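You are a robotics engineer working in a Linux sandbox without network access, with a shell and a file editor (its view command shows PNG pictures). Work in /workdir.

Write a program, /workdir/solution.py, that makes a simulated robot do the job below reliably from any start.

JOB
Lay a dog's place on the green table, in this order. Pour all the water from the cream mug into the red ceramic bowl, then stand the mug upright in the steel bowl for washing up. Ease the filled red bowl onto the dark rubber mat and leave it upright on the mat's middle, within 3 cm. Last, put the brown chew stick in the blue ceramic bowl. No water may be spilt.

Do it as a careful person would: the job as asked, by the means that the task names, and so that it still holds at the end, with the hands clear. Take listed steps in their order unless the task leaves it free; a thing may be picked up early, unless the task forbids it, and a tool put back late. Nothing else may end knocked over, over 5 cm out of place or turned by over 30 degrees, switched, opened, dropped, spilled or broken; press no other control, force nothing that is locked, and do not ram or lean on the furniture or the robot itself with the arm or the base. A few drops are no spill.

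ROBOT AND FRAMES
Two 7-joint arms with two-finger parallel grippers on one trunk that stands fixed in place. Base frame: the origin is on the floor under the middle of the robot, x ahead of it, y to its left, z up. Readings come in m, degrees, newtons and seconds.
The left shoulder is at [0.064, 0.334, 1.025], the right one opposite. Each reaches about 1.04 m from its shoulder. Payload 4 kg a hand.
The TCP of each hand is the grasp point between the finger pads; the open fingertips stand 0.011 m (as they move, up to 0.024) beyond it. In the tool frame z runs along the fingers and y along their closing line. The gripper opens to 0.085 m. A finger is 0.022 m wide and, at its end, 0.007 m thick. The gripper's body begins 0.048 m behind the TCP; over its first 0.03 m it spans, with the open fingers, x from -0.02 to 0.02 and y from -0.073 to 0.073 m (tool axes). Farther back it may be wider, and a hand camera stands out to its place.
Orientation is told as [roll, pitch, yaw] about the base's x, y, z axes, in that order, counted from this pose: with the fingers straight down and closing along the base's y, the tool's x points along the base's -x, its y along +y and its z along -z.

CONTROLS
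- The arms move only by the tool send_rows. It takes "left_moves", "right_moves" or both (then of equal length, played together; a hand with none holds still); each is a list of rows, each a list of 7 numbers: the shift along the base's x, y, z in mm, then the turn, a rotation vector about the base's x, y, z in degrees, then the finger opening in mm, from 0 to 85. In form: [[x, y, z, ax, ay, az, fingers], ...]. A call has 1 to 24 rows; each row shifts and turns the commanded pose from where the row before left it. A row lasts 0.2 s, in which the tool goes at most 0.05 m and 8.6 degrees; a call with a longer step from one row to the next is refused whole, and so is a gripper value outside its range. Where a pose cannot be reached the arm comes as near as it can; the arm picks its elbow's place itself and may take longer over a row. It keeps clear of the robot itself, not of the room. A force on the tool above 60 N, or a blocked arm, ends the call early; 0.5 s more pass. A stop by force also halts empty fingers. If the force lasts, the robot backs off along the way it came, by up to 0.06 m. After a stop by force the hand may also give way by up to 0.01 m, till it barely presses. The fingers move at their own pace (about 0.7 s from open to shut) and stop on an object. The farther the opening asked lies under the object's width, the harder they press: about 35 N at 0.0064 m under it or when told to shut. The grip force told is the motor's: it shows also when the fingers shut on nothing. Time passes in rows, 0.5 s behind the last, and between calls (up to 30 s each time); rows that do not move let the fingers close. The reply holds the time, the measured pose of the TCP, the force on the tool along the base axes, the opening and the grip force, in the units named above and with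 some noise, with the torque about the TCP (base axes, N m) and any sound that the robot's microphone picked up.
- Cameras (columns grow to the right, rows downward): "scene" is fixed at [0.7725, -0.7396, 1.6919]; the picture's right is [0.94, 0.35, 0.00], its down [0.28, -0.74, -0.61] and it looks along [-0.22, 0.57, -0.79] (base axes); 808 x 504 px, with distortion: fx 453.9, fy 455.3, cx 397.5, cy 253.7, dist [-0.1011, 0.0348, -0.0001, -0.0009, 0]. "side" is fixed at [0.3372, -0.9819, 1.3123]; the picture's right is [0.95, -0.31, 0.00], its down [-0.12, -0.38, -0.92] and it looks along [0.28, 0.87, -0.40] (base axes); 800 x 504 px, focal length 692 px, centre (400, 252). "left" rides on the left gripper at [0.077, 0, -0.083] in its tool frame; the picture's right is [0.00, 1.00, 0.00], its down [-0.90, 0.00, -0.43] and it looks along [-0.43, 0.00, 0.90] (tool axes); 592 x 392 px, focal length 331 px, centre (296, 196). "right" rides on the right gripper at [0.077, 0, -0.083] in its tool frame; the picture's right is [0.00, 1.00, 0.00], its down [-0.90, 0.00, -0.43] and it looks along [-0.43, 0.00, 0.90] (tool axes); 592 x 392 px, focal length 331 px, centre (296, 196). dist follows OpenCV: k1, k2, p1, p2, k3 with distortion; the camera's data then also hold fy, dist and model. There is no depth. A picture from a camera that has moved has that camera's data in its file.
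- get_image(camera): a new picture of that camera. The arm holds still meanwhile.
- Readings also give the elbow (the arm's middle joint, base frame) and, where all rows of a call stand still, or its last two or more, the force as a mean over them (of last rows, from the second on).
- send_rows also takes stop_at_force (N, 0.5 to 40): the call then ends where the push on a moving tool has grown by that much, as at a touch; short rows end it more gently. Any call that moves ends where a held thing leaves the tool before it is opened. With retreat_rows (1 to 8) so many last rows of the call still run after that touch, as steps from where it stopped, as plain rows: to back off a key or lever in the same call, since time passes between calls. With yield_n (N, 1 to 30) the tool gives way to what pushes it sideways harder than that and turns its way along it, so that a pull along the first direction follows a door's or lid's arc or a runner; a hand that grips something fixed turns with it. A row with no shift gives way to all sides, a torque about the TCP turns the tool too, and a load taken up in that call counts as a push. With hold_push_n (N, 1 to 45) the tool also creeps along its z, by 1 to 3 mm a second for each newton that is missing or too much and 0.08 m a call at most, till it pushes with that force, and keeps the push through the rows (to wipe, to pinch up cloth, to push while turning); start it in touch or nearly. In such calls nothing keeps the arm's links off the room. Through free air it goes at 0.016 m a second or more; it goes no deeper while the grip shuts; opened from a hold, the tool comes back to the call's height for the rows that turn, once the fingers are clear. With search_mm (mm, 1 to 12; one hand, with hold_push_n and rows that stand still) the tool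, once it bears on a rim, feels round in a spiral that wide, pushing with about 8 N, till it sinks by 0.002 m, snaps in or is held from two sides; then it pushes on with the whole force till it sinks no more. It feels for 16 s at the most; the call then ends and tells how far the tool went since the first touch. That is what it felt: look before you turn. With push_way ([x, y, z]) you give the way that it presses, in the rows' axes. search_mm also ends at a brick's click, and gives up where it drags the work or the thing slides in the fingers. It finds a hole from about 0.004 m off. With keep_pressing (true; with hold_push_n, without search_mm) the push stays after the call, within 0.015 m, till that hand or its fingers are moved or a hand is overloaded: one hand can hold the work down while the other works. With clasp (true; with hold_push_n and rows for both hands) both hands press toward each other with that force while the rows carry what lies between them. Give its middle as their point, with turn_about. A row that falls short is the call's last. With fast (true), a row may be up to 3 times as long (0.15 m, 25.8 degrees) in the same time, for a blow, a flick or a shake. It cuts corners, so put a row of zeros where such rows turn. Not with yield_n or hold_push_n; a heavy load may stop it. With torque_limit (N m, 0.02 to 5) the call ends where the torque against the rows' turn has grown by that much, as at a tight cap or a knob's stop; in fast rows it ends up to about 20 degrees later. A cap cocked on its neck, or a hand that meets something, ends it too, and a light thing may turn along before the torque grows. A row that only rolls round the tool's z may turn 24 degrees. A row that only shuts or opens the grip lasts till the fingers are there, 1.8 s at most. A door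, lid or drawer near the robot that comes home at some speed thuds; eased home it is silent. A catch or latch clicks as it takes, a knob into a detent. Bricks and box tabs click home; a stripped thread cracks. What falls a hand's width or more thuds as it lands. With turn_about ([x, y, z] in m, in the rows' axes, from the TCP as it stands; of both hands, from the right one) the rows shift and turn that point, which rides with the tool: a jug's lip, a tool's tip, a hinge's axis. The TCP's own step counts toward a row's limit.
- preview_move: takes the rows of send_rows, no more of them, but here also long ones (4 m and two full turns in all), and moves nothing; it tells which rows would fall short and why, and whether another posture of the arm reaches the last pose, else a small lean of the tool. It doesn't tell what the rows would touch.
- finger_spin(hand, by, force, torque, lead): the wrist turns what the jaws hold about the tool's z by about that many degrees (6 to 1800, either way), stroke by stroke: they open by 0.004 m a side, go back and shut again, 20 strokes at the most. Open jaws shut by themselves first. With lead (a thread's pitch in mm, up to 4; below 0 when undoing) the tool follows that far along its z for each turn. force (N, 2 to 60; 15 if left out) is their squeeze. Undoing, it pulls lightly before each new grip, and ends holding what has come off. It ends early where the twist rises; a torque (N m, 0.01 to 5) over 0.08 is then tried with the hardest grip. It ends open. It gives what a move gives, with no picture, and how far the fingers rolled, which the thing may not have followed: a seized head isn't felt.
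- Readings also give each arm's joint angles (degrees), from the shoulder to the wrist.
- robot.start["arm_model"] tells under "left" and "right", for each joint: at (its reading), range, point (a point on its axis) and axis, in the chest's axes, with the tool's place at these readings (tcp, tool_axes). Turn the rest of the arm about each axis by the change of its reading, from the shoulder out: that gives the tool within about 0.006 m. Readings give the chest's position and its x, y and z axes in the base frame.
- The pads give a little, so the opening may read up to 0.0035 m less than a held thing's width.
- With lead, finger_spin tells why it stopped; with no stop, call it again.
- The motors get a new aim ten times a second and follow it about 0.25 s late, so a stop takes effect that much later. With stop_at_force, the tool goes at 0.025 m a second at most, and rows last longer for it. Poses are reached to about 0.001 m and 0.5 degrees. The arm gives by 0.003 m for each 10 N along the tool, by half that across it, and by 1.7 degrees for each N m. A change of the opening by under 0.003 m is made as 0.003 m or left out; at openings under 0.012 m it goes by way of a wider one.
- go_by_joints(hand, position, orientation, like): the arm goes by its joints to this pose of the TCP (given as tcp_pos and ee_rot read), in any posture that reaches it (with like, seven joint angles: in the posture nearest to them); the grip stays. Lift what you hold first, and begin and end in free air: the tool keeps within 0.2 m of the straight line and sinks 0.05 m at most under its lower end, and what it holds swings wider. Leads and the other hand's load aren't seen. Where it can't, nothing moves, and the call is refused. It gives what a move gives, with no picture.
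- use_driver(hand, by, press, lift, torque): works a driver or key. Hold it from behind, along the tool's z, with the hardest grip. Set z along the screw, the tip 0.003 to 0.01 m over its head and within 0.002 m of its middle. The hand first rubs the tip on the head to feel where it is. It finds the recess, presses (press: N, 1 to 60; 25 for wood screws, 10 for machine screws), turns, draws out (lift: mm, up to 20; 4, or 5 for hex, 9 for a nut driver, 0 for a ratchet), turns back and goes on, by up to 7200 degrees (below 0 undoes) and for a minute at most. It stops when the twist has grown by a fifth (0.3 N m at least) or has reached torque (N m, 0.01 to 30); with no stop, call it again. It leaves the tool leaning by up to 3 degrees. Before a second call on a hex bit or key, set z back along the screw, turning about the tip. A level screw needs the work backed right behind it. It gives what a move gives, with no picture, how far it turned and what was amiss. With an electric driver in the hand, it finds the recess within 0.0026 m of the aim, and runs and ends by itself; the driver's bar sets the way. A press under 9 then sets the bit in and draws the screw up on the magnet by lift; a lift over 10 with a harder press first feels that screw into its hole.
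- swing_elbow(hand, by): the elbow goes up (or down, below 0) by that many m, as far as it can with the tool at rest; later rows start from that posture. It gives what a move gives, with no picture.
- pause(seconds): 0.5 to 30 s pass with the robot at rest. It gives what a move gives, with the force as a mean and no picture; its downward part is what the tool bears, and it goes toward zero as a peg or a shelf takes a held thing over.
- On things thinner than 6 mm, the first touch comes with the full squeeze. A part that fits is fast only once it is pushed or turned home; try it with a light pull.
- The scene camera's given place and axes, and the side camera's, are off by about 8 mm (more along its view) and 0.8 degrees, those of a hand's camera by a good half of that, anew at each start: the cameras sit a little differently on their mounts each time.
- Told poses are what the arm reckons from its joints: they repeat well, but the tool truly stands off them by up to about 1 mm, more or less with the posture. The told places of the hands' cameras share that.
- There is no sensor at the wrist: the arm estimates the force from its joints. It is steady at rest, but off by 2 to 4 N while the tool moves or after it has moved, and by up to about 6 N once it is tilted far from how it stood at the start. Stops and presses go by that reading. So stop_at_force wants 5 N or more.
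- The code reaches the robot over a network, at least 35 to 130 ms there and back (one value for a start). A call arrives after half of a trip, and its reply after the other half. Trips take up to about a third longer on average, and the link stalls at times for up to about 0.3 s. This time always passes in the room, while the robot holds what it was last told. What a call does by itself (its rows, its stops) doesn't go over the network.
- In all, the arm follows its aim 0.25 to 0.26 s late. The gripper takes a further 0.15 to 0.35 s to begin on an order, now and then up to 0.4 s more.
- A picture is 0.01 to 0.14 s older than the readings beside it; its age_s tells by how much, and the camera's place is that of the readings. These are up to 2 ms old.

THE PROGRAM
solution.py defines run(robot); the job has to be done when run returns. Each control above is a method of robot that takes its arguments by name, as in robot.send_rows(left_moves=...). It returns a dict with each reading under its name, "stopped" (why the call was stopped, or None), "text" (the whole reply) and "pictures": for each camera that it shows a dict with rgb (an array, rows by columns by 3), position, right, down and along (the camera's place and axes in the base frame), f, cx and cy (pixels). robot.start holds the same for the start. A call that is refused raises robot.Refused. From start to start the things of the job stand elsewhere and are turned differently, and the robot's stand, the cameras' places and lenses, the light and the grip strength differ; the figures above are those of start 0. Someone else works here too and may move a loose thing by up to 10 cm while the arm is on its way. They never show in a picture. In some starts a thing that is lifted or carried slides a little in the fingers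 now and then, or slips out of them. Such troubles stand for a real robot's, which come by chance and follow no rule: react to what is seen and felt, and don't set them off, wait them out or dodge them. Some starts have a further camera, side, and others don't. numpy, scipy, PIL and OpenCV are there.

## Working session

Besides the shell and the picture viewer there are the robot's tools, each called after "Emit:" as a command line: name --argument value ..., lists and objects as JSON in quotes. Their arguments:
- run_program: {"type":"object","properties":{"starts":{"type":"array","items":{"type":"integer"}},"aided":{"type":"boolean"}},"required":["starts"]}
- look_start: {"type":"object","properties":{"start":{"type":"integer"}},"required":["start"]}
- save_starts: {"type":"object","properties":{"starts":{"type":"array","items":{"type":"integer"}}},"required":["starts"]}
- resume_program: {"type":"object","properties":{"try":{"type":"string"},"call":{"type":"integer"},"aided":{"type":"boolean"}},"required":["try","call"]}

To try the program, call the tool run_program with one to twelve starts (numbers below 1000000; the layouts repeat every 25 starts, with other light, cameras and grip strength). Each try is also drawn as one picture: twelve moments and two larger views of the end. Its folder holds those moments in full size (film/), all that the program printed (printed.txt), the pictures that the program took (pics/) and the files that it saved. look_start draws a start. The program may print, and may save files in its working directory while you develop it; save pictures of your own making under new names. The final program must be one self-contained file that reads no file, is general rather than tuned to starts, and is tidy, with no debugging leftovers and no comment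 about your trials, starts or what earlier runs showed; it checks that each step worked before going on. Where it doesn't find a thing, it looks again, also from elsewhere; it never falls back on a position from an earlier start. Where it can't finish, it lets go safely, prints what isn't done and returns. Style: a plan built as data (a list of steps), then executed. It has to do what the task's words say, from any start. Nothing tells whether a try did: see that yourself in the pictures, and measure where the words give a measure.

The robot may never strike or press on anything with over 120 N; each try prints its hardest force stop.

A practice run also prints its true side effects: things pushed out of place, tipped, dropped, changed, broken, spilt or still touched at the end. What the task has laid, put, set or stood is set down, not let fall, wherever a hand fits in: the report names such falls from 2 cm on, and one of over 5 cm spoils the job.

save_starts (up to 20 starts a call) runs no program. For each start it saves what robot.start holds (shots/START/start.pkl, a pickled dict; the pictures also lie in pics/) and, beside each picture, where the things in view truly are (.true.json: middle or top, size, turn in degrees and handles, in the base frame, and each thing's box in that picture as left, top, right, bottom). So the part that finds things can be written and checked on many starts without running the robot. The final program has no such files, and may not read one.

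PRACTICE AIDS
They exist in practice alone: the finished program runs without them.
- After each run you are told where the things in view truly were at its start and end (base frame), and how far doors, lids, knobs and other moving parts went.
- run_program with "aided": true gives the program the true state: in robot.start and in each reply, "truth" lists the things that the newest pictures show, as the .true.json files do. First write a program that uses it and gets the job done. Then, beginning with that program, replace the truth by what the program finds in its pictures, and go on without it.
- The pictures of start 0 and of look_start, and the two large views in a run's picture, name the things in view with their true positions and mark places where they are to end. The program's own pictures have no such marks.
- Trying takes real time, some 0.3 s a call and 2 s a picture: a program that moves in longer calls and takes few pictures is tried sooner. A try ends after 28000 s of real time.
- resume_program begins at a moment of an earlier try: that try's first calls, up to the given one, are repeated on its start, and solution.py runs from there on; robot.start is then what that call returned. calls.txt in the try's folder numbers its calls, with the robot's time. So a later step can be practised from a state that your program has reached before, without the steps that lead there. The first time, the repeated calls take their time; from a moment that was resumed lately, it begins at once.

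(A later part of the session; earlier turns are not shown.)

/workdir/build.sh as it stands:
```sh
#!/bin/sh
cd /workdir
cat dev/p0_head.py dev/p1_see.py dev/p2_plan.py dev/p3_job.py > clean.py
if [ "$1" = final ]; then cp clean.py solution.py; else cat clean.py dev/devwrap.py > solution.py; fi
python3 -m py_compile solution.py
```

```bash
cd /workdir && grep "\[0,\| 0\]\|NONE" /tmp/r_new2.txt; awk '{print $(NF-6)}' /tmp/r_new2.txt | sort | uniq -c | head -20; ./build.sh && diff clean.py old/final_v3.py
```

```text
13019 mug left ease 0.89 cost 0.05 lean 45 [0, 1.0]
40519 mug left ease 0.89 cost 0.05 lean 45 [0, 1.0]
40700 mug right ease 0.89 cost 0.01 lean 45 [0, 1.0]
      1 0.71
      1 0.78
      2 0.81
      1 0.82
      1 0.83
      2 0.87
      2 0.88
     36 0.89
      2 0.95
     46 1.00
819c819
<     """How comfortable postures are: 1 is roomy, 0 is at a joint's end, stretched out or touching something.
---
>     """How comfortable postures are: 1 is roomy, 0 is at a joint's end or touching something.
824a825
>     travel[:, 3] = np.minimum(travel[:, 3], np.degrees(joints[:, 3]) - 8)
836d836
<         (np.degrees(joints[:, 3]) - 10) / 32,
```

```bash
cd /workdir && ./build.sh final && cp solution.py old/final_v4.py && sed -n 817,845p solution.py
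```

```text
def ease(arm, room, joints, balls, load=None):
    """How comfortable postures are: 1 is roomy, 0 is at a joint's end, stretched out or touching something.

    load holds, for each posture, balls round the held thing in the tool frame.
    """
    tools, points, _ = arm.frames(joints)
    travel = np.degrees(np.minimum(joints - arm.low, arm.high - joints))
    hand, links = carry_points(tools, balls[:, :3]), link_points(points)
    bulky = balls[:, 3] > 0.02
    column = np.array([[*arm.shoulder[:2], z, 0.07] for z in (0.78, 0.86, 0.94, 1.02)])

    def gap(centres, radii, obstacles):
        spans = np.linalg.norm(centres[:, :, None] - obstacles[:, :3], axis=-1)
        return (spans - obstacles[:, 3] - np.reshape(radii, (-1, 1))).min(axis=(1, 2))

    measures = [
        np.ones(len(joints)),
        (travel.min(axis=1) - 2) / 15,
        (np.degrees(joints[:, 3]) - 10) / 32,
        (room.clearance(hand, balls[:, 3]) / np.where(bulky, 0.025, 0.010)).min(axis=1),
        (hand[:, bulky, 2] - balls[bulky, 3] - TABLE_Z).min(axis=1) / 0.02,
        room.clearance(links, 0.055).min(axis=1) / 0.04,
        (links[:, :, 2].min(axis=1) - TABLE_Z - 0.12) / 0.05,
        (gap(hand[:, bulky], balls[bulky, 3], np.r_[room.robot_balls, column]) - 0.02) / 0.04,
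        (gap(links[:, 2:], 0.055, room.robot_balls) - 0.02) / 0.04]
    if load is not None:
        measures.append(room.clearance(carry_points(tools, load[..., :3]), load[..., 3]).min(axis=1) / 0.012)
    return np.min(measures, axis=0)
```

Emit:
run_program --starts '[50000,50111,50204,50319,50416,50515,50605,50710,50801,50923,51017,51102]'

```text
start 50000: the program ran to its end; ended at 354 s after 180 calls; force stops 0; side effects: none; picture: runs/038_start50000/film.png
truly, at the start (base frame, m): mug middle [0.488, -0.396, 0.847], turned -39.0 degrees; dog bowl middle [0.67, -0.305, 0.822], turned 180.0 degrees; dog bowl middle [0.78, -0.055, 0.824], turned 180.0 degrees; counter mat middle [0.56, -0.075, 0.801], turned -90.0 degrees; chew stick middle [0.912, -0.417, 0.807], turned -149.0 degrees; dog bowl middle [0.891, -0.257, 0.822], turned 70.0 degrees; coat mask pail handle middle [0.629, 0.12, 0.937], turned to 42.3 degrees (shut -100.0, open 100.0); bath front flap middle [0.378, -0.591, 0.801], turned to -0.0 degrees (shut 0.0, open 88.0); coat mask pail middle [0.615, 0.155, 0.856], turned -158.0 degrees
truly, at the end (base frame, m): mug middle [0.794, -0.055, 0.851], turned 6.0 degrees; dog bowl middle [0.561, -0.075, 0.824], turned -180.0 degrees; dog bowl middle [0.78, -0.055, 0.824], turned 180.0 degrees; counter mat middle [0.56, -0.075, 0.801], turned -90.0 degrees; chew stick middle [0.891, -0.257, 0.825], turned -148.0 degrees; dog bowl middle [0.891, -0.257, 0.822], turned 70.0 degrees; bath front flap middle [0.378, -0.591, 0.801], turned to -0.0 degrees (shut 0.0, open 88.0)
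truly, parts that move: coat mask pail handle turns from -100 (shut) to 100 (open) degrees: 42.3 at the start, 42.3 to 42.3 on the way, 42.3 at the end; bath front flap turns from 0 (shut) to 88 (open) degrees: -0 at the start, -0 to -0 on the way, -0 at the end; coat balm pail handle turns from -100 (shut) to 100 (open) degrees: 100 at the start, 100 to 100 on the way, 100 at the end
look over the table with the hands clear
pour the water into the red bowl
stand the mug in the steel bowl
look over the table with the hands clear
ease the red bowl onto the mat
look over the table with the hands clear
put the stick in the blue bowl
look over the table with the hands clear
the dog's place is laid

start 50111: the program ran to its end; ended at 480 s after 208 calls; force stops 0; side effects: mug tipped; spilled 64 ml or g; something was spilt; picture: runs/038_start50111/film.png
truly, at the start (base frame, m): mug middle [0.426, -0.039, 0.847], turned 0.0 degrees; dog bowl middle [0.597, -0.163, 0.822], turned -84.0 degrees; dog bowl middle [0.73, 0.16, 0.824], turned 180.0 degrees; counter mat middle [0.51, 0.14, 0.801], turned -90.0 degrees; chew stick middle [0.752, -0.194, 0.807], turned -115.0 degrees; dog bowl middle [0.779, -0.018, 0.822], turned -174.0 degrees; coat mask pail handle middle [0.579, 0.335, 0.937], turned to 42.3 degrees (shut -100.0, open 100.0); coat mask pail middle [0.565, 0.37, 0.856], turned -158.0 degrees
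truly, at the end (base frame, m): mug middle [0.476, 0.01, 0.832], turned -52.0 degrees; dog bowl middle [0.597, -0.163, 0.822], turned -84.0 degrees; dog bowl middle [0.73, 0.16, 0.824], turned 180.0 degrees; counter mat middle [0.51, 0.14, 0.8], turned -90.0 degrees; chew stick middle [0.752, -0.194, 0.807], turned -115.0 degrees; dog bowl middle [0.779, -0.018, 0.822], turned -174.0 degrees; bath front flap middle [0.328, -0.641, 0.801], turned to -0.0 degrees (shut 0.0, open 88.0); coat mask pail handle middle [0.579, 0.335, 0.937], turned to 42.3 degrees (shut -100.0, open 100.0)
truly, parts that move: coat mask pail handle turns from -100 (shut) to 100 (open) degrees: 42.3 at the start, 42.3 to 42.3 on the way, 42.3 at the end; bath front flap turns from 0 (shut) to 88 (open) degrees: -0 at the start, -0 to -0 on the way, -0 at the end; coat balm pail handle turns from -100 (shut) to 100 (open) degrees: 100 at the start, 100 to 100 on the way, 100 at the end
look over the table with the hands clear
pour the water into the red bowl
  setback: stopped in row 7 (left hand): the held thing left the tool; the commanded pose is now the measured one
look over the table with the hands clear
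pour the water into the red bowl
  setback: the hand touched something on its way to the mug
look over the table with the hands clear
pour the water into the red bowl
  setback: the fingers missed the mug
look over the table with the hands clear
pour the water into the red bowl
  setback: no camera shows the mug before the hand
look over the table with the hands clear
pour the water into the red bowl
  setback: no camera shows the mug before the hand
look over the table with the hands clear
pour the water into the red bowl
  setback: no camera shows the mug before the hand
look over the table with the hands clear
pour the water into the red bowl
  setback: no camera shows the mug before the hand
look over the table with the hands clear
giving up: tried 7 times to pour the water into the red bowl
not done: pour the water into the red bowl; stand the mug in the steel bowl; ease the red bowl onto the mat; put the stick in the blue bowl

start 50204: the program ran to its end; ended at 327 s after 175 calls; force stops 0; side effects: none; picture: runs/038_start50204/film.png
truly, at the start (base frame, m): mug middle [0.428, -0.062, 0.847], turned -90.0 degrees; dog bowl middle [0.591, -0.041, 0.822], turned -1.0 degrees; dog bowl middle [0.73, 0.186, 0.824], turned -180.0 degrees; counter mat middle [0.51, 0.166, 0.801], turned -90.0 degrees; chew stick middle [0.799, -0.157, 0.807], turned -102.0 degrees; dog bowl middle [0.8, 0.016, 0.822], turned -180.0 degrees; coat mask pail handle middle [0.579, 0.361, 0.937], turned to 42.3 degrees (shut -100.0, open 100.0)
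truly, at the end (base frame, m): mug middle [0.731, 0.172, 0.851], turned -76.0 degrees; dog bowl middle [0.509, 0.166, 0.824], turned -1.0 degrees; dog bowl middle [0.73, 0.186, 0.824], turned 180.0 degrees; counter mat middle [0.51, 0.166, 0.801], turned -90.0 degrees; chew stick middle [0.802, 0.017, 0.824], turned -101.0 degrees; dog bowl middle [0.8, 0.017, 0.822], turned 180.0 degrees; coat mask pail handle middle [0.579, 0.361, 0.937], turned to 42.3 degrees (shut -100.0, open 100.0); bath front flap middle [0.328, -0.641, 0.801], turned to -0.0 degrees (shut 0.0, open 88.0)
truly, parts that move: coat mask pail handle turns from -100 (shut) to 100 (open) degrees: 42.3 at the start, 42.3 to 42.3 on the way, 42.3 at the end; bath front flap turns from 0 (shut) to 88 (open) degrees: -0 at the start, -0 to -0 on the way, -0 at the end; coat balm pail handle turns from -100 (shut) to 100 (open) degrees: 100 at the start, 100 to 100 on the way, 100 at the end
look over the table with the hands clear
pour the water into the red bowl
stand the mug in the steel bowl
look over the table with the hands clear
ease the red bowl onto the mat
look over the table with the hands clear
put the stick in the blue bowl
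look over the table with the hands clear
the dog's place is laid

start 50319: the program ran to its end; ended at 499 s after 250 calls; force stops 0; side effects: none; picture: runs/038_start50319/film.png
truly, at the start (base frame, m): mug middle [0.456, -0.165, 0.847], turned -47.0 degrees; dog bowl middle [0.62, -0.046, 0.822], turned 180.0 degrees; dog bowl middle [0.73, 0.204, 0.824], turned 180.0 degrees; counter mat middle [0.51, 0.184, 0.801], turned -90.0 degrees; chew stick middle [0.88, -0.094, 0.807], turned -21.0 degrees; dog bowl middle [0.8, 0.034, 0.822], turned 180.0 degrees; coat mask pail handle middle [0.579, 0.379, 0.937], turned to 42.3 degrees (shut -100.0, open 100.0)
truly, at the end (base frame, m): mug middle [0.743, 0.206, 0.851], turned 5.0 degrees; dog bowl middle [0.511, 0.184, 0.824], turned -179.0 degrees; dog bowl middle [0.73, 0.204, 0.824], turned 180.0 degrees; counter mat middle [0.51, 0.184, 0.801], turned -90.0 degrees; chew stick middle [0.8, 0.033, 0.824], turned -20.0 degrees; dog bowl middle [0.8, 0.034, 0.822], turned 180.0 degrees; coat mask pail handle middle [0.579, 0.379, 0.937], turned to 42.3 degrees (shut -100.0, open 100.0); bath front flap middle [0.328, -0.591, 0.801], turned to -0.0 degrees (shut 0.0, open 88.0)
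truly, parts that move: coat mask pail handle turns from -100 (shut) to 100 (open) degrees: 42.3 at the start, 42.3 to 42.3 on the way, 42.3 at the end; bath front flap turns from 0 (shut) to 88 (open) degrees: -0 at the start, -0 to -0 on the way, -0 at the end; coat balm pail handle turns from -100 (shut) to 100 (open) degrees: 100 at the start, 100 to 100 on the way, 100 at the end
look over the table with the hands clear
pour the water into the red bowl
  setback: the mug is sliding out of the fingers
look over the table with the hands clear
pour the water into the red bowl
stand the mug in the steel bowl
  setback: the mug is sliding out of the fingers
look over the table with the hands clear
stand the mug in the steel bowl
look over the table with the hands clear
ease the red bowl onto the mat
look over the table with the hands clear
put the stick in the blue bowl
look over the table with the hands clear
the dog's place is laid

start 50416: the program ran to its end; ended at 351 s after 181 calls; force stops 0; side effects: none; picture: runs/038_start50416/film.png
truly, at the start (base frame, m): mug middle [0.441, -0.126, 0.847], turned -106.0 degrees; dog bowl middle [0.596, -0.06, 0.822], turned 180.0 degrees; dog bowl middle [0.706, 0.19, 0.824], turned 180.0 degrees; counter mat middle [0.486, 0.17, 0.801], turned -90.0 degrees; chew stick middle [0.765, -0.185, 0.807], turned 92.0 degrees; dog bowl middle [0.798, -0.006, 0.822], turned -80.0 degrees; coat mask pail handle middle [0.555, 0.365, 0.937], turned to 42.3 degrees (shut -100.0, open 100.0); coat mask pail middle [0.541, 0.4, 0.856], turned -158.0 degrees; folding grooming table middle [0.624, 0.19, 0.4], turned 180.0 degrees
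truly, at the end (base frame, m): mug middle [0.717, 0.18, 0.851], turned -51.0 degrees; dog bowl middle [0.487, 0.168, 0.824], turned 180.0 degrees; dog bowl middle [0.706, 0.19, 0.824], turned 180.0 degrees; counter mat middle [0.486, 0.17, 0.801], turned -90.0 degrees; chew stick middle [0.797, -0.005, 0.825], turned 152.0 degrees; dog bowl middle [0.798, -0.006, 0.822], turned -80.0 degrees; shampoo bottle middle [0.14, -0.625, 0.876], turned 180.0 degrees; coat mask pail handle middle [0.555, 0.365, 0.937], turned to 42.3 degrees (shut -100.0, open 100.0); bath salts box middle [0.1, -0.715, 0.873], turned 180.0 degrees
truly, parts that move: coat mask pail handle turns from -100 (shut) to 100 (open) degrees: 42.3 at the start, 42.3 to 42.3 on the way, 42.3 at the end; coat balm pail handle turns from -100 (shut) to 100 (open) degrees: 100 at the start, 100 to 100 on the way, 100 at the end; bath front flap turns from 0 (shut) to 88 (open) degrees: -0 at the start, -0 to -0 on the way, -0 at the end
look over the table with the hands clear
pour the water into the red bowl
stand the mug in the steel bowl
look over the table with the hands clear
ease the red bowl onto the mat
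look over the table with the hands clear
put the stick in the blue bowl
look over the table with the hands clear
the dog's place is laid

start 50515: the program ran to its end; ended at 332 s after 184 calls; force stops 0; side effects: none; picture: runs/038_start50515/film.png
truly, at the start (base frame, m): mug middle [0.46, -0.317, 0.847], turned -101.0 degrees; dog bowl middle [0.62, -0.191, 0.822], turned 180.0 degrees; dog bowl middle [0.73, 0.059, 0.824], turned 180.0 degrees; counter mat middle [0.51, 0.039, 0.801], turned -90.0 degrees; chew stick middle [0.768, -0.315, 0.807], turned -112.0 degrees; dog bowl middle [0.8, -0.111, 0.822], turned 180.0 degrees; coat mask pail handle middle [0.579, 0.234, 0.937], turned to 42.3 degrees (shut -100.0, open 100.0); coat mask pail middle [0.565, 0.269, 0.856], turned -158.0 degrees; folding grooming table middle [0.648, 0.059, 0.4], turned 180.0 degrees
truly, at the end (base frame, m): mug middle [0.744, 0.052, 0.851], turned -16.0 degrees; dog bowl middle [0.51, 0.04, 0.824], turned -176.0 degrees; dog bowl middle [0.73, 0.059, 0.824], turned 180.0 degrees; counter mat middle [0.51, 0.039, 0.801], turned -90.0 degrees; chew stick middle [0.801, -0.112, 0.825], turned -111.0 degrees; dog bowl middle [0.801, -0.11, 0.822], turned 180.0 degrees; bath front flap middle [0.328, -0.641, 0.801], turned to -0.0 degrees (shut 0.0, open 88.0)
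truly, parts that move: coat mask pail handle turns from -100 (shut) to 100 (open) degrees: 42.3 at the start, 42.3 to 42.3 on the way, 42.3 at the end; bath front flap turns from 0 (shut) to 88 (open) degrees: -0 at the start, -0 to -0 on the way, -0 at the end; coat balm pail handle turns from -100 (shut) to 100 (open) degrees: 100 at the start, 100 to 100 on the way, 100 at the end
look over the table with the hands clear
pour the water into the red bowl
stand the mug in the steel bowl
look over the table with the hands clear
ease the red bowl onto the mat
look over the table with the hands clear
put the stick in the blue bowl
look over the table with the hands clear
the dog's place is laid

start 50605: the program ran to its end; ended at 351 s after 181 calls; force stops 0; side effects: none; picture: runs/038_start50605/film.png
truly, at the start (base frame, m): mug middle [0.432, -0.045, 0.847], turned -115.0 degrees; dog bowl middle [0.62, 0.034, 0.822], turned 180.0 degrees; dog bowl middle [0.73, 0.284, 0.824], turned 180.0 degrees; counter mat middle [0.51, 0.264, 0.801], turned -90.0 degrees; chew stick middle [0.788, -0.035, 0.807], turned 54.0 degrees; dog bowl middle [0.8, 0.114, 0.822], turned 180.0 degrees
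truly, at the end (base frame, m): mug middle [0.729, 0.272, 0.851], turned -93.0 degrees; dog bowl middle [0.512, 0.264, 0.824], turned -175.0 degrees; dog bowl middle [0.73, 0.284, 0.824], turned 180.0 degrees; counter mat middle [0.51, 0.264, 0.801], turned -90.0 degrees; chew stick middle [0.8, 0.114, 0.825], turned 39.0 degrees; dog bowl middle [0.8, 0.114, 0.822], turned 180.0 degrees; coat mask pail handle middle [0.579, 0.459, 0.937], turned to 42.3 degrees (shut -100.0, open 100.0); bath front flap middle [0.328, -0.591, 0.801], turned to -0.0 degrees (shut 0.0, open 88.0)
truly, parts that move: bath front flap turns from 0 (shut) to 88 (open) degrees: -0 at the start, -0 to -0 on the way, -0 at the end; coat mask pail handle turns from -100 (shut) to 100 (open) degrees: 42.3 at the start, 42.3 to 42.3 on the way, 42.3 at the end; coat balm pail handle turns from -100 (shut) to 100 (open) degrees: 100 at the start, 100 to 100 on the way, 100 at the end
look over the table with the hands clear
pour the water into the red bowl
stand the mug in the steel bowl
look over the table with the hands clear
ease the red bowl onto the mat
look over the table with the hands clear
put the stick in the blue bowl
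look over the table with the hands clear
the dog's place is laid

start 50710: the program ran to its end; ended at 337 s after 174 calls; force stops 0; side effects: none; picture: runs/038_start50710/film.png
truly, at the start (base frame, m): mug middle [0.459, -0.113, 0.847], turned -177.0 degrees; dog bowl middle [0.636, -0.037, 0.822], turned 169.0 degrees; dog bowl middle [0.73, 0.203, 0.824], turned 180.0 degrees; counter mat middle [0.51, 0.183, 0.801], turned -90.0 degrees; chew stick middle [0.83, -0.135, 0.807], turned 112.0 degrees; dog bowl middle [0.862, 0.022, 0.822], turned 91.0 degrees; coat mask pail handle middle [0.579, 0.378, 0.937], turned to 42.3 degrees (shut -100.0, open 100.0); coat mask pail middle [0.565, 0.413, 0.856], turned -158.0 degrees
truly, at the end (base frame, m): mug middle [0.718, 0.202, 0.851], turned -177.0 degrees; dog bowl middle [0.512, 0.182, 0.824], turned 166.0 degrees; dog bowl middle [0.73, 0.203, 0.824], turned 180.0 degrees; counter mat middle [0.51, 0.183, 0.801], turned -90.0 degrees; chew stick middle [0.862, 0.021, 0.824], turned 155.0 degrees; dog bowl middle [0.862, 0.022, 0.822], turned 91.0 degrees; coat mask pail handle middle [0.579, 0.378, 0.937], turned to 42.3 degrees (shut -100.0, open 100.0); bath front flap middle [0.328, -0.591, 0.801], turned to -0.0 degrees (shut 0.0, open 88.0)
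truly, parts that move: coat mask pail handle turns from -100 (shut) to 100 (open) degrees: 42.3 at the start, 42.3 to 42.3 on the way, 42.3 at the end; bath front flap turns from 0 (shut) to 88 (open) degrees: -0 at the start, -0 to -0 on the way, -0 at the end; coat balm pail handle turns from -100 (shut) to 100 (open) degrees: 100 at the start, 100 to 100 on the way, 100 at the end
look over the table with the hands clear
pour the water into the red bowl
stand the mug in the steel bowl
look over the table with the hands clear
ease the red bowl onto the mat
look over the table with the hands clear
put the stick in the blue bowl
look over the table with the hands clear
the dog's place is laid

start 50801: the program ran to its end; ended at 619 s after 277 calls; force stops 0; side effects: none; picture: runs/038_start50801/film.png
truly, at the start (base frame, m): mug middle [0.406, -0.036, 0.847], turned -85.0 degrees; dog bowl middle [0.589, -0.088, 0.822], turned -56.0 degrees; dog bowl middle [0.705, 0.19, 0.824], turned 180.0 degrees; counter mat middle [0.485, 0.17, 0.801], turned -90.0 degrees; chew stick middle [0.832, -0.172, 0.807], turned 65.0 degrees; dog bowl middle [0.822, -0.014, 0.822], turned 96.0 degrees; coat mask pail handle middle [0.554, 0.365, 0.937], turned to 42.3 degrees (shut -100.0, open 100.0); coat mask pail middle [0.54, 0.4, 0.856], turned -158.0 degrees; folding grooming table middle [0.623, 0.19, 0.4], turned 180.0 degrees
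truly, at the end (base frame, m): mug middle [0.721, 0.18, 0.851], turned -22.0 degrees; dog bowl middle [0.489, 0.168, 0.824], turned -54.0 degrees; dog bowl middle [0.705, 0.19, 0.824], turned 180.0 degrees; counter mat middle [0.485, 0.17, 0.801], turned -90.0 degrees; chew stick middle [0.823, -0.015, 0.824], turned 66.0 degrees; dog bowl middle [0.822, -0.014, 0.822], turned 96.0 degrees; coat mask pail handle middle [0.554, 0.365, 0.937], turned to 42.3 degrees (shut -100.0, open 100.0); bath front flap middle [0.378, -0.541, 0.801], turned to -0.0 degrees (shut 0.0, open 88.0)
truly, parts that move: coat mask pail handle turns from -100 (shut) to 100 (open) degrees: 42.3 at the start, 42.3 to 42.3 on the way, 42.3 at the end; bath front flap turns from 0 (shut) to 88 (open) degrees: -0 at the start, -0 to -0 on the way, -0 at the end; coat balm pail handle turns from -100 (shut) to 100 (open) degrees: 100 at the start, 100 to 100 on the way, 100 at the end
look over the table with the hands clear
pour the water into the red bowl
stand the mug in the steel bowl
look over the table with the hands clear
ease the red bowl onto the mat
  setback: stopped in row 6 (left hand): the held thing left the tool; the commanded pose is now the measured one
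look over the table with the hands clear
ease the red bowl onto the mat
  setback: the red bowl is sliding out of the fingers
look over the table with the hands clear
ease the red bowl onto the mat
look over the table with the hands clear
put the stick in the blue bowl
  setback: the fingers missed the stick
look over the table with the hands clear
put the stick in the blue bowl
look over the table with the hands clear
the dog's place is laid

start 50923: the program ran to its end; ended at 351 s after 174 calls; force stops 0; side effects: none; picture: runs/038_start50923/film.png
truly, at the start (base frame, m): mug middle [0.523, -0.33, 0.847], turned -180.0 degrees; dog bowl middle [0.67, -0.212, 0.822], turned 180.0 degrees; dog bowl middle [0.78, 0.038, 0.824], turned 180.0 degrees; counter mat middle [0.56, 0.018, 0.801], turned -90.0 degrees; chew stick middle [0.883, -0.288, 0.807], turned 53.0 degrees; dog bowl middle [0.85, -0.132, 0.822], turned 180.0 degrees; coat mask pail handle middle [0.629, 0.213, 0.937], turned to 42.3 degrees (shut -100.0, open 100.0)
truly, at the end (base frame, m): mug middle [0.77, 0.038, 0.851], turned 175.0 degrees; dog bowl middle [0.56, 0.022, 0.824], turned -180.0 degrees; dog bowl middle [0.78, 0.038, 0.824], turned 180.0 degrees; counter mat middle [0.56, 0.018, 0.801], turned -90.0 degrees; chew stick middle [0.853, -0.132, 0.824], turned 53.0 degrees; dog bowl middle [0.85, -0.132, 0.822], turned -180.0 degrees; bath front flap middle [0.378, -0.591, 0.801], turned to -0.0 degrees (shut 0.0, open 88.0)
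truly, parts that move: coat mask pail handle turns from -100 (shut) to 100 (open) degrees: 42.3 at the start, 42.3 to 42.3 on the way, 42.3 at the end; bath front flap turns from 0 (shut) to 88 (open) degrees: -0 at the start, -0 to -0 on the way, -0 at the end; coat balm pail handle turns from -100 (shut) to 100 (open) degrees: 100 at the start, 100 to 100 on the way, 100 at the end
look over the table with the hands clear
pour the water into the red bowl
stand the mug in the steel bowl
look over the table with the hands clear
ease the red bowl onto the mat
look over the table with the hands clear
put the stick in the blue bowl
look over the table with the hands clear
the dog's place is laid

start 51017: the program ran to its end; ended at 414 s after 217 calls; force stops 0; side effects: none; picture: runs/038_start51017/film.png
truly, at the start (base frame, m): mug middle [0.455, -0.156, 0.847], turned -101.0 degrees; dog bowl middle [0.61, -0.12, 0.822], turned -92.0 degrees; dog bowl middle [0.73, 0.17, 0.824], turned 180.0 degrees; counter mat middle [0.51, 0.15, 0.801], turned -90.0 degrees; chew stick middle [0.848, -0.188, 0.807], turned 143.0 degrees; dog bowl middle [0.826, -0.035, 0.822], turned 18.0 degrees; coat mask pail handle middle [0.579, 0.345, 0.937], turned to 42.3 degrees (shut -100.0, open 100.0); coat mask pail middle [0.565, 0.38, 0.856], turned -158.0 degrees; folding grooming table middle [0.648, 0.17, 0.4], turned 180.0 degrees
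truly, at the end (base frame, m): mug middle [0.739, 0.16, 0.851], turned -32.0 degrees; dog bowl middle [0.514, 0.148, 0.824], turned -101.0 degrees; dog bowl middle [0.73, 0.17, 0.824], turned 180.0 degrees; counter mat middle [0.51, 0.15, 0.801], turned -90.0 degrees; chew stick middle [0.826, -0.034, 0.824], turned 172.0 degrees; dog bowl middle [0.826, -0.035, 0.822], turned 18.0 degrees; coat mask pail handle middle [0.579, 0.345, 0.937], turned to 42.3 degrees (shut -100.0, open 100.0); bath front flap middle [0.328, -0.641, 0.801], turned to -0.0 degrees (shut 0.0, open 88.0)
truly, parts that move: coat mask pail handle turns from -100 (shut) to 100 (open) degrees: 42.3 at the start, 42.3 to 42.3 on the way, 42.3 at the end; bath front flap turns from 0 (shut) to 88 (open) degrees: -0 at the start, -0 to -0 on the way, -0 at the end; coat balm pail handle turns from -100 (shut) to 100 (open) degrees: 100 at the start, 100 to 100 on the way, 100 at the end
look over the table with the hands clear
pour the water into the red bowl
stand the mug in the steel bowl
look over the table with the hands clear
ease the red bowl onto the mat
  setback: the red bowl no longer hangs free
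look over the table with the hands clear
ease the red bowl onto the mat
look over the table with the hands clear
put the stick in the blue bowl
look over the table with the hands clear
the dog's place is laid

start 51102: the program ran to its end; ended at 416 s after 207 calls; force stops 0; side effects: none; picture: runs/038_start51102/film.png
truly, at the start (base frame, m): mug middle [0.349, -0.208, 0.847], turned -180.0 degrees; dog bowl middle [0.535, -0.174, 0.822], turned 80.0 degrees; dog bowl middle [0.64, 0.14, 0.824], turned 180.0 degrees; counter mat middle [0.403, 0.086, 0.801], turned -95.0 degrees; chew stick middle [0.799, -0.218, 0.807], turned 36.0 degrees; dog bowl middle [0.71, -0.03, 0.822], turned 180.0 degrees; coat mask pail handle middle [0.489, 0.315, 0.937], turned to 42.3 degrees (shut -100.0, open 100.0); coat mask pail middle [0.475, 0.35, 0.856], turned -158.0 degrees
truly, at the end (base frame, m): mug middle [0.644, 0.127, 0.851], turned -65.0 degrees; dog bowl middle [0.403, 0.084, 0.824], turned 85.0 degrees; dog bowl middle [0.64, 0.14, 0.824], turned 180.0 degrees; counter mat middle [0.403, 0.086, 0.801], turned -95.0 degrees; chew stick middle [0.708, -0.029, 0.825], turned 36.0 degrees; dog bowl middle [0.71, -0.031, 0.822], turned 180.0 degrees; coat mask pail handle middle [0.489, 0.315, 0.937], turned to 42.3 degrees (shut -100.0, open 100.0); bath front flap middle [0.428, -0.591, 0.801], turned to -0.0 degrees (shut 0.0, open 88.0); shampoo bottle middle [0.09, -0.675, 0.876], turned 180.0 degrees; coat mask pail middle [0.475, 0.35, 0.856], turned -158.0 degrees
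truly, parts that move: coat mask pail handle turns from -100 (shut) to 100 (open) degrees: 42.3 at the start, 42.3 to 42.3 on the way, 42.3 at the end; bath front flap turns from 0 (shut) to 88 (open) degrees: -0 at the start, -0 to -0 on the way, -0 at the end; coat balm pail handle turns from -100 (shut) to 100 (open) degrees: 100 at the start, 100 to 100 on the way, 100 at the end
look over the table with the hands clear
pour the water into the red bowl
stand the mug in the steel bowl
look over the table with the hands clear
ease the red bowl onto the mat
look over the table with the hands clear
put the stick in the blue bowl
  setback: the stick has been moved
look over the table with the hands clear
put the stick in the blue bowl
look over the table with the hands clear
the dog's place is laid
```

```bash
cd /workdir && cmp solution.py old/final_v4.py && echo same && ls runs | tail -15 && cat runs/038_start50111/printed.txt && cat runs/038_start50111/calls.txt | head -120; ls runs/038_start50111/pics runs/038_start50111/film
```

```text
same
034_start41122
035_start40802
035_start41011
038_start50000
038_start50111
038_start50204
038_start50319
038_start50416
038_start50515
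038_start50605
038_start50710
038_start50801
038_start50923
038_start51017
038_start51102
look over the table with the hands clear
pour the water into the red bowl
  setback: stopped in row 7 (left hand): the held thing left the tool; the commanded pose is now the measured one
look over the table with the hands clear
pour the water into the red bowl
  setback: the hand touched something on its way to the mug
look over the table with the hands clear
pour the water into the red bowl
  setback: the fingers missed the mug
look over the table with the hands clear
pour the water into the red bowl
  setback: no camera shows the mug before the hand
look over the table with the hands clear
pour the water into the red bowl
  setback: no camera shows the mug before the hand
look over the table with the hands clear
pour the water into the red bowl
  setback: no camera shows the mug before the hand
look over the table with the hands clear
pour the water into the red bowl
  setback: no camera shows the mug before the hand
look over the table with the hands clear
giving up: tried 7 times to pour the water into the red bowl
not done: pour the water into the red bowl; stand the mug in the steel bowl; ease the red bowl onto the mat; put the stick in the blue bowl
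1 6.4 s go_by_joints
2 12.4 s go_by_joints
3 12.5 s get_image
4 12.6 s get_image
5 17.8 s go_by_joints
6 17.9 s get_image
7 22.4 s go_by_joints
8 22.5 s get_image
9 24.7 s go_by_joints
10 30.2 s go_by_joints
11 30.3 s get_image
12 34.3 s go_by_joints
13 34.3 s get_image
14 37.3 s go_by_joints
15 57.9 s go_by_joints
16 60.1 s send_rows
17 60.1 s get_image
18 62.6 s send_rows
19 62.6 s get_image
20 64.8 s send_rows
21 64.8 s get_image
22 66.7 s send_rows
23 66.9 s get_image
24 68.8 s send_rows
25 68.9 s get_image
26 70.8 s send_rows
27 73.7 s send_rows
28 73.8 s get_image
29 76.2 s send_rows
30 77.7 s send_rows
31 80.7 s send_rows
32 82.4 s send_rows
33 93.1 s go_by_joints
34 93.2 s get_image
35 93.3 s get_image
36 99.0 s go_by_joints
37 99.0 s get_image
38 103.3 s go_by_joints
39 103.4 s get_image
40 106.2 s go_by_joints
41 111.4 s go_by_joints
42 111.5 s get_image
43 115.6 s go_by_joints
44 115.7 s get_image
45 118.8 s go_by_joints
46 132.1 s go_by_joints
47 134.4 s send_rows
48 134.5 s get_image
49 134.6 s get_image
50 137.2 s send_rows
51 137.2 s get_image
52 137.3 s get_image
53 139.6 s send_rows
54 139.7 s get_image
55 139.8 s get_image
56 141.8 s send_rows
57 141.8 s get_image
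58 142.0 s get_image
59 144.0 s send_rows
60 146.7 s send_rows
61 148.9 s send_rows
62 156.3 s go_by_joints
63 156.4 s get_image
64 156.5 s get_image
65 162.2 s go_by_joints
66 162.3 s get_image
67 166.6 s go_by_joints
68 166.6 s get_image
69 169.3 s go_by_joints
70 174.5 s go_by_joints
71 174.5 s get_image
72 178.7 s go_by_joints
73 178.8 s get_image
74 181.2 s go_by_joints
75 195.9 s go_by_joints
76 197.9 s send_rows
77 197.9 s get_image
78 198.1 s get_image
79 198.2 s get_image
80 200.6 s send_rows
81 200.7 s get_image
82 200.8 s get_image
83 203.2 s send_rows
84 203.2 s get_image
85 203.3 s get_image
86 205.4 s send_rows
87 205.5 s get_image
88 205.6 s get_image
89 207.9 s send_rows
90 208.0 s get_image
91 208.1 s get_image
92 210.2 s send_rows
93 211.6 s send_rows
94 214.5 s send_rows
95 216.7 s send_rows
96 225.5 s go_by_joints
97 225.6 s get_image
98 225.7 s get_image
99 231.4 s go_by_joints
100 231.5 s get_image
101 235.8 s go_by_joints
102 235.8 s get_image
103 238.7 s go_by_joints
104 243.8 s go_by_joints
105 243.9 s get_image
106 248.1 s go_by_joints
107 248.1 s get_image
108 250.4 s go_by_joints
109 264.0 s go_by_joints
110 266.4 s send_rows
111 266.4 s get_image
112 266.5 s get_image
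113 266.7 s get_image
114 269.1 s send_rows
115 269.2 s get_image
116 269.3 s get_image
117 269.5 s get_image
118 271.3 s send_rows
119 273.5 s send_rows
120 281.5 s go_by_joints
runs/038_start50111/film:
00_0s.png
01_30s.png
02_82s.png
03_132s.png
04_156s.png
05_203s.png
06_226s.png
07_300s.png
08_371s.png
09_413s.png
10_440s.png
11_480s.png

runs/038_start50111/pics:
000_left.json
000_left.png
000_right.json
000_right.png
000_scene.json
000_scene.png
000_side.json
000_side.png
005_scene.json
005_scene.png
006_side.json
006_side.png
009_right.json
009_right.png
011_right.json
011_right.png
016_left.json
016_left.png
018_left.json
018_left.png
024_left.json
024_left.png
026_left.json
026_left.png
029_left.json
029_left.png
031_left.json
031_left.png
033_left.json
033_left.png
037_left.json
037_left.png
046_scene.json
046_scene.png
047_side.json
047_side.png
050_right.json
050_right.png
052_right.json
052_right.png
056_left.json
056_left.png
059_left.json
059_left.png
064_left.json
064_left.png
065_scene.json
065_scene.png
067_left.json
067_left.png
068_scene.json
068_scene.png
070_left.json
070_left.png
071_scene.json
071_scene.png
073_left.json
073_left.png
074_scene.json
074_scene.png
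080_scene.json
080_scene.png
081_side.json
081_side.png
083_right.json
083_right.png
086_right.json
086_right.png
089_left.json
089_left.png
092_left.json
092_left.png
097_left.json
097_left.png
098_scene.json
098_scene.png
099_side.json
099_side.png
101_left.json
101_left.png
102_scene.json
102_scene.png
104_left.json
104_left.png
105_scene.json
105_scene.png
107_left.json
107_left.png
108_scene.json
108_scene.png
110_left.json
110_left.png
111_scene.json
111_scene.png
118_scene.json
118_scene.png
119_side.json
119_side.png
121_right.json
121_right.png
123_right.json
123_right.png
127_left.json
127_left.png
129_left.json
129_left.png
134_right.json
134_right.png
135_scene.json
135_scene.png
136_side.json
136_side.png
138_right.json
138_right.png
139_scene.json
139_scene.png
140_side.json
140_side.png
144_scene.json
144_scene.png
145_side.json
145_side.png
147_right.json
147_right.png
149_right.json
149_right.png
153_left.json
153_left.png
155_left.json
155_left.png
160_left.json
160_left.png
161_scene.json
161_scene.png
162_side.json
162_side.png
164_left.json
164_left.png
165_scene.json
165_scene.png
166_side.json
166_side.png
170_scene.json
170_scene.png
171_side.json
171_side.png
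173_right.json
173_right.png
175_right.json
175_right.png
179_left.json
179_left.png
181_left.json
181_left.png
186_left.json
186_left.png
187_scene.json
187_scene.png
188_side.json
188_side.png
190_left.json
190_left.png
191_scene.json
191_scene.png
192_side.json
192_side.png
196_scene.json
196_scene.png
197_side.json
197_side.png
199_right.json
199_right.png
201_right.json
201_right.png
204_left.json
204_left.png
207_left.json
207_left.png
211_right.json
211_right.png
212_scene.json
212_scene.png
213_side.json
213_side.png
215_right.json
215_right.png
216_scene.json
216_scene.png
218_right.json
218_right.png
219_scene.json
219_scene.png
220_side.json
220_side.png
225_scene.json
225_scene.png
226_side.json
226_side.png
228_right.json
228_right.png
230_right.json
230_right.png
233_left.json
233_left.png
235_left.json
235_left.png
```

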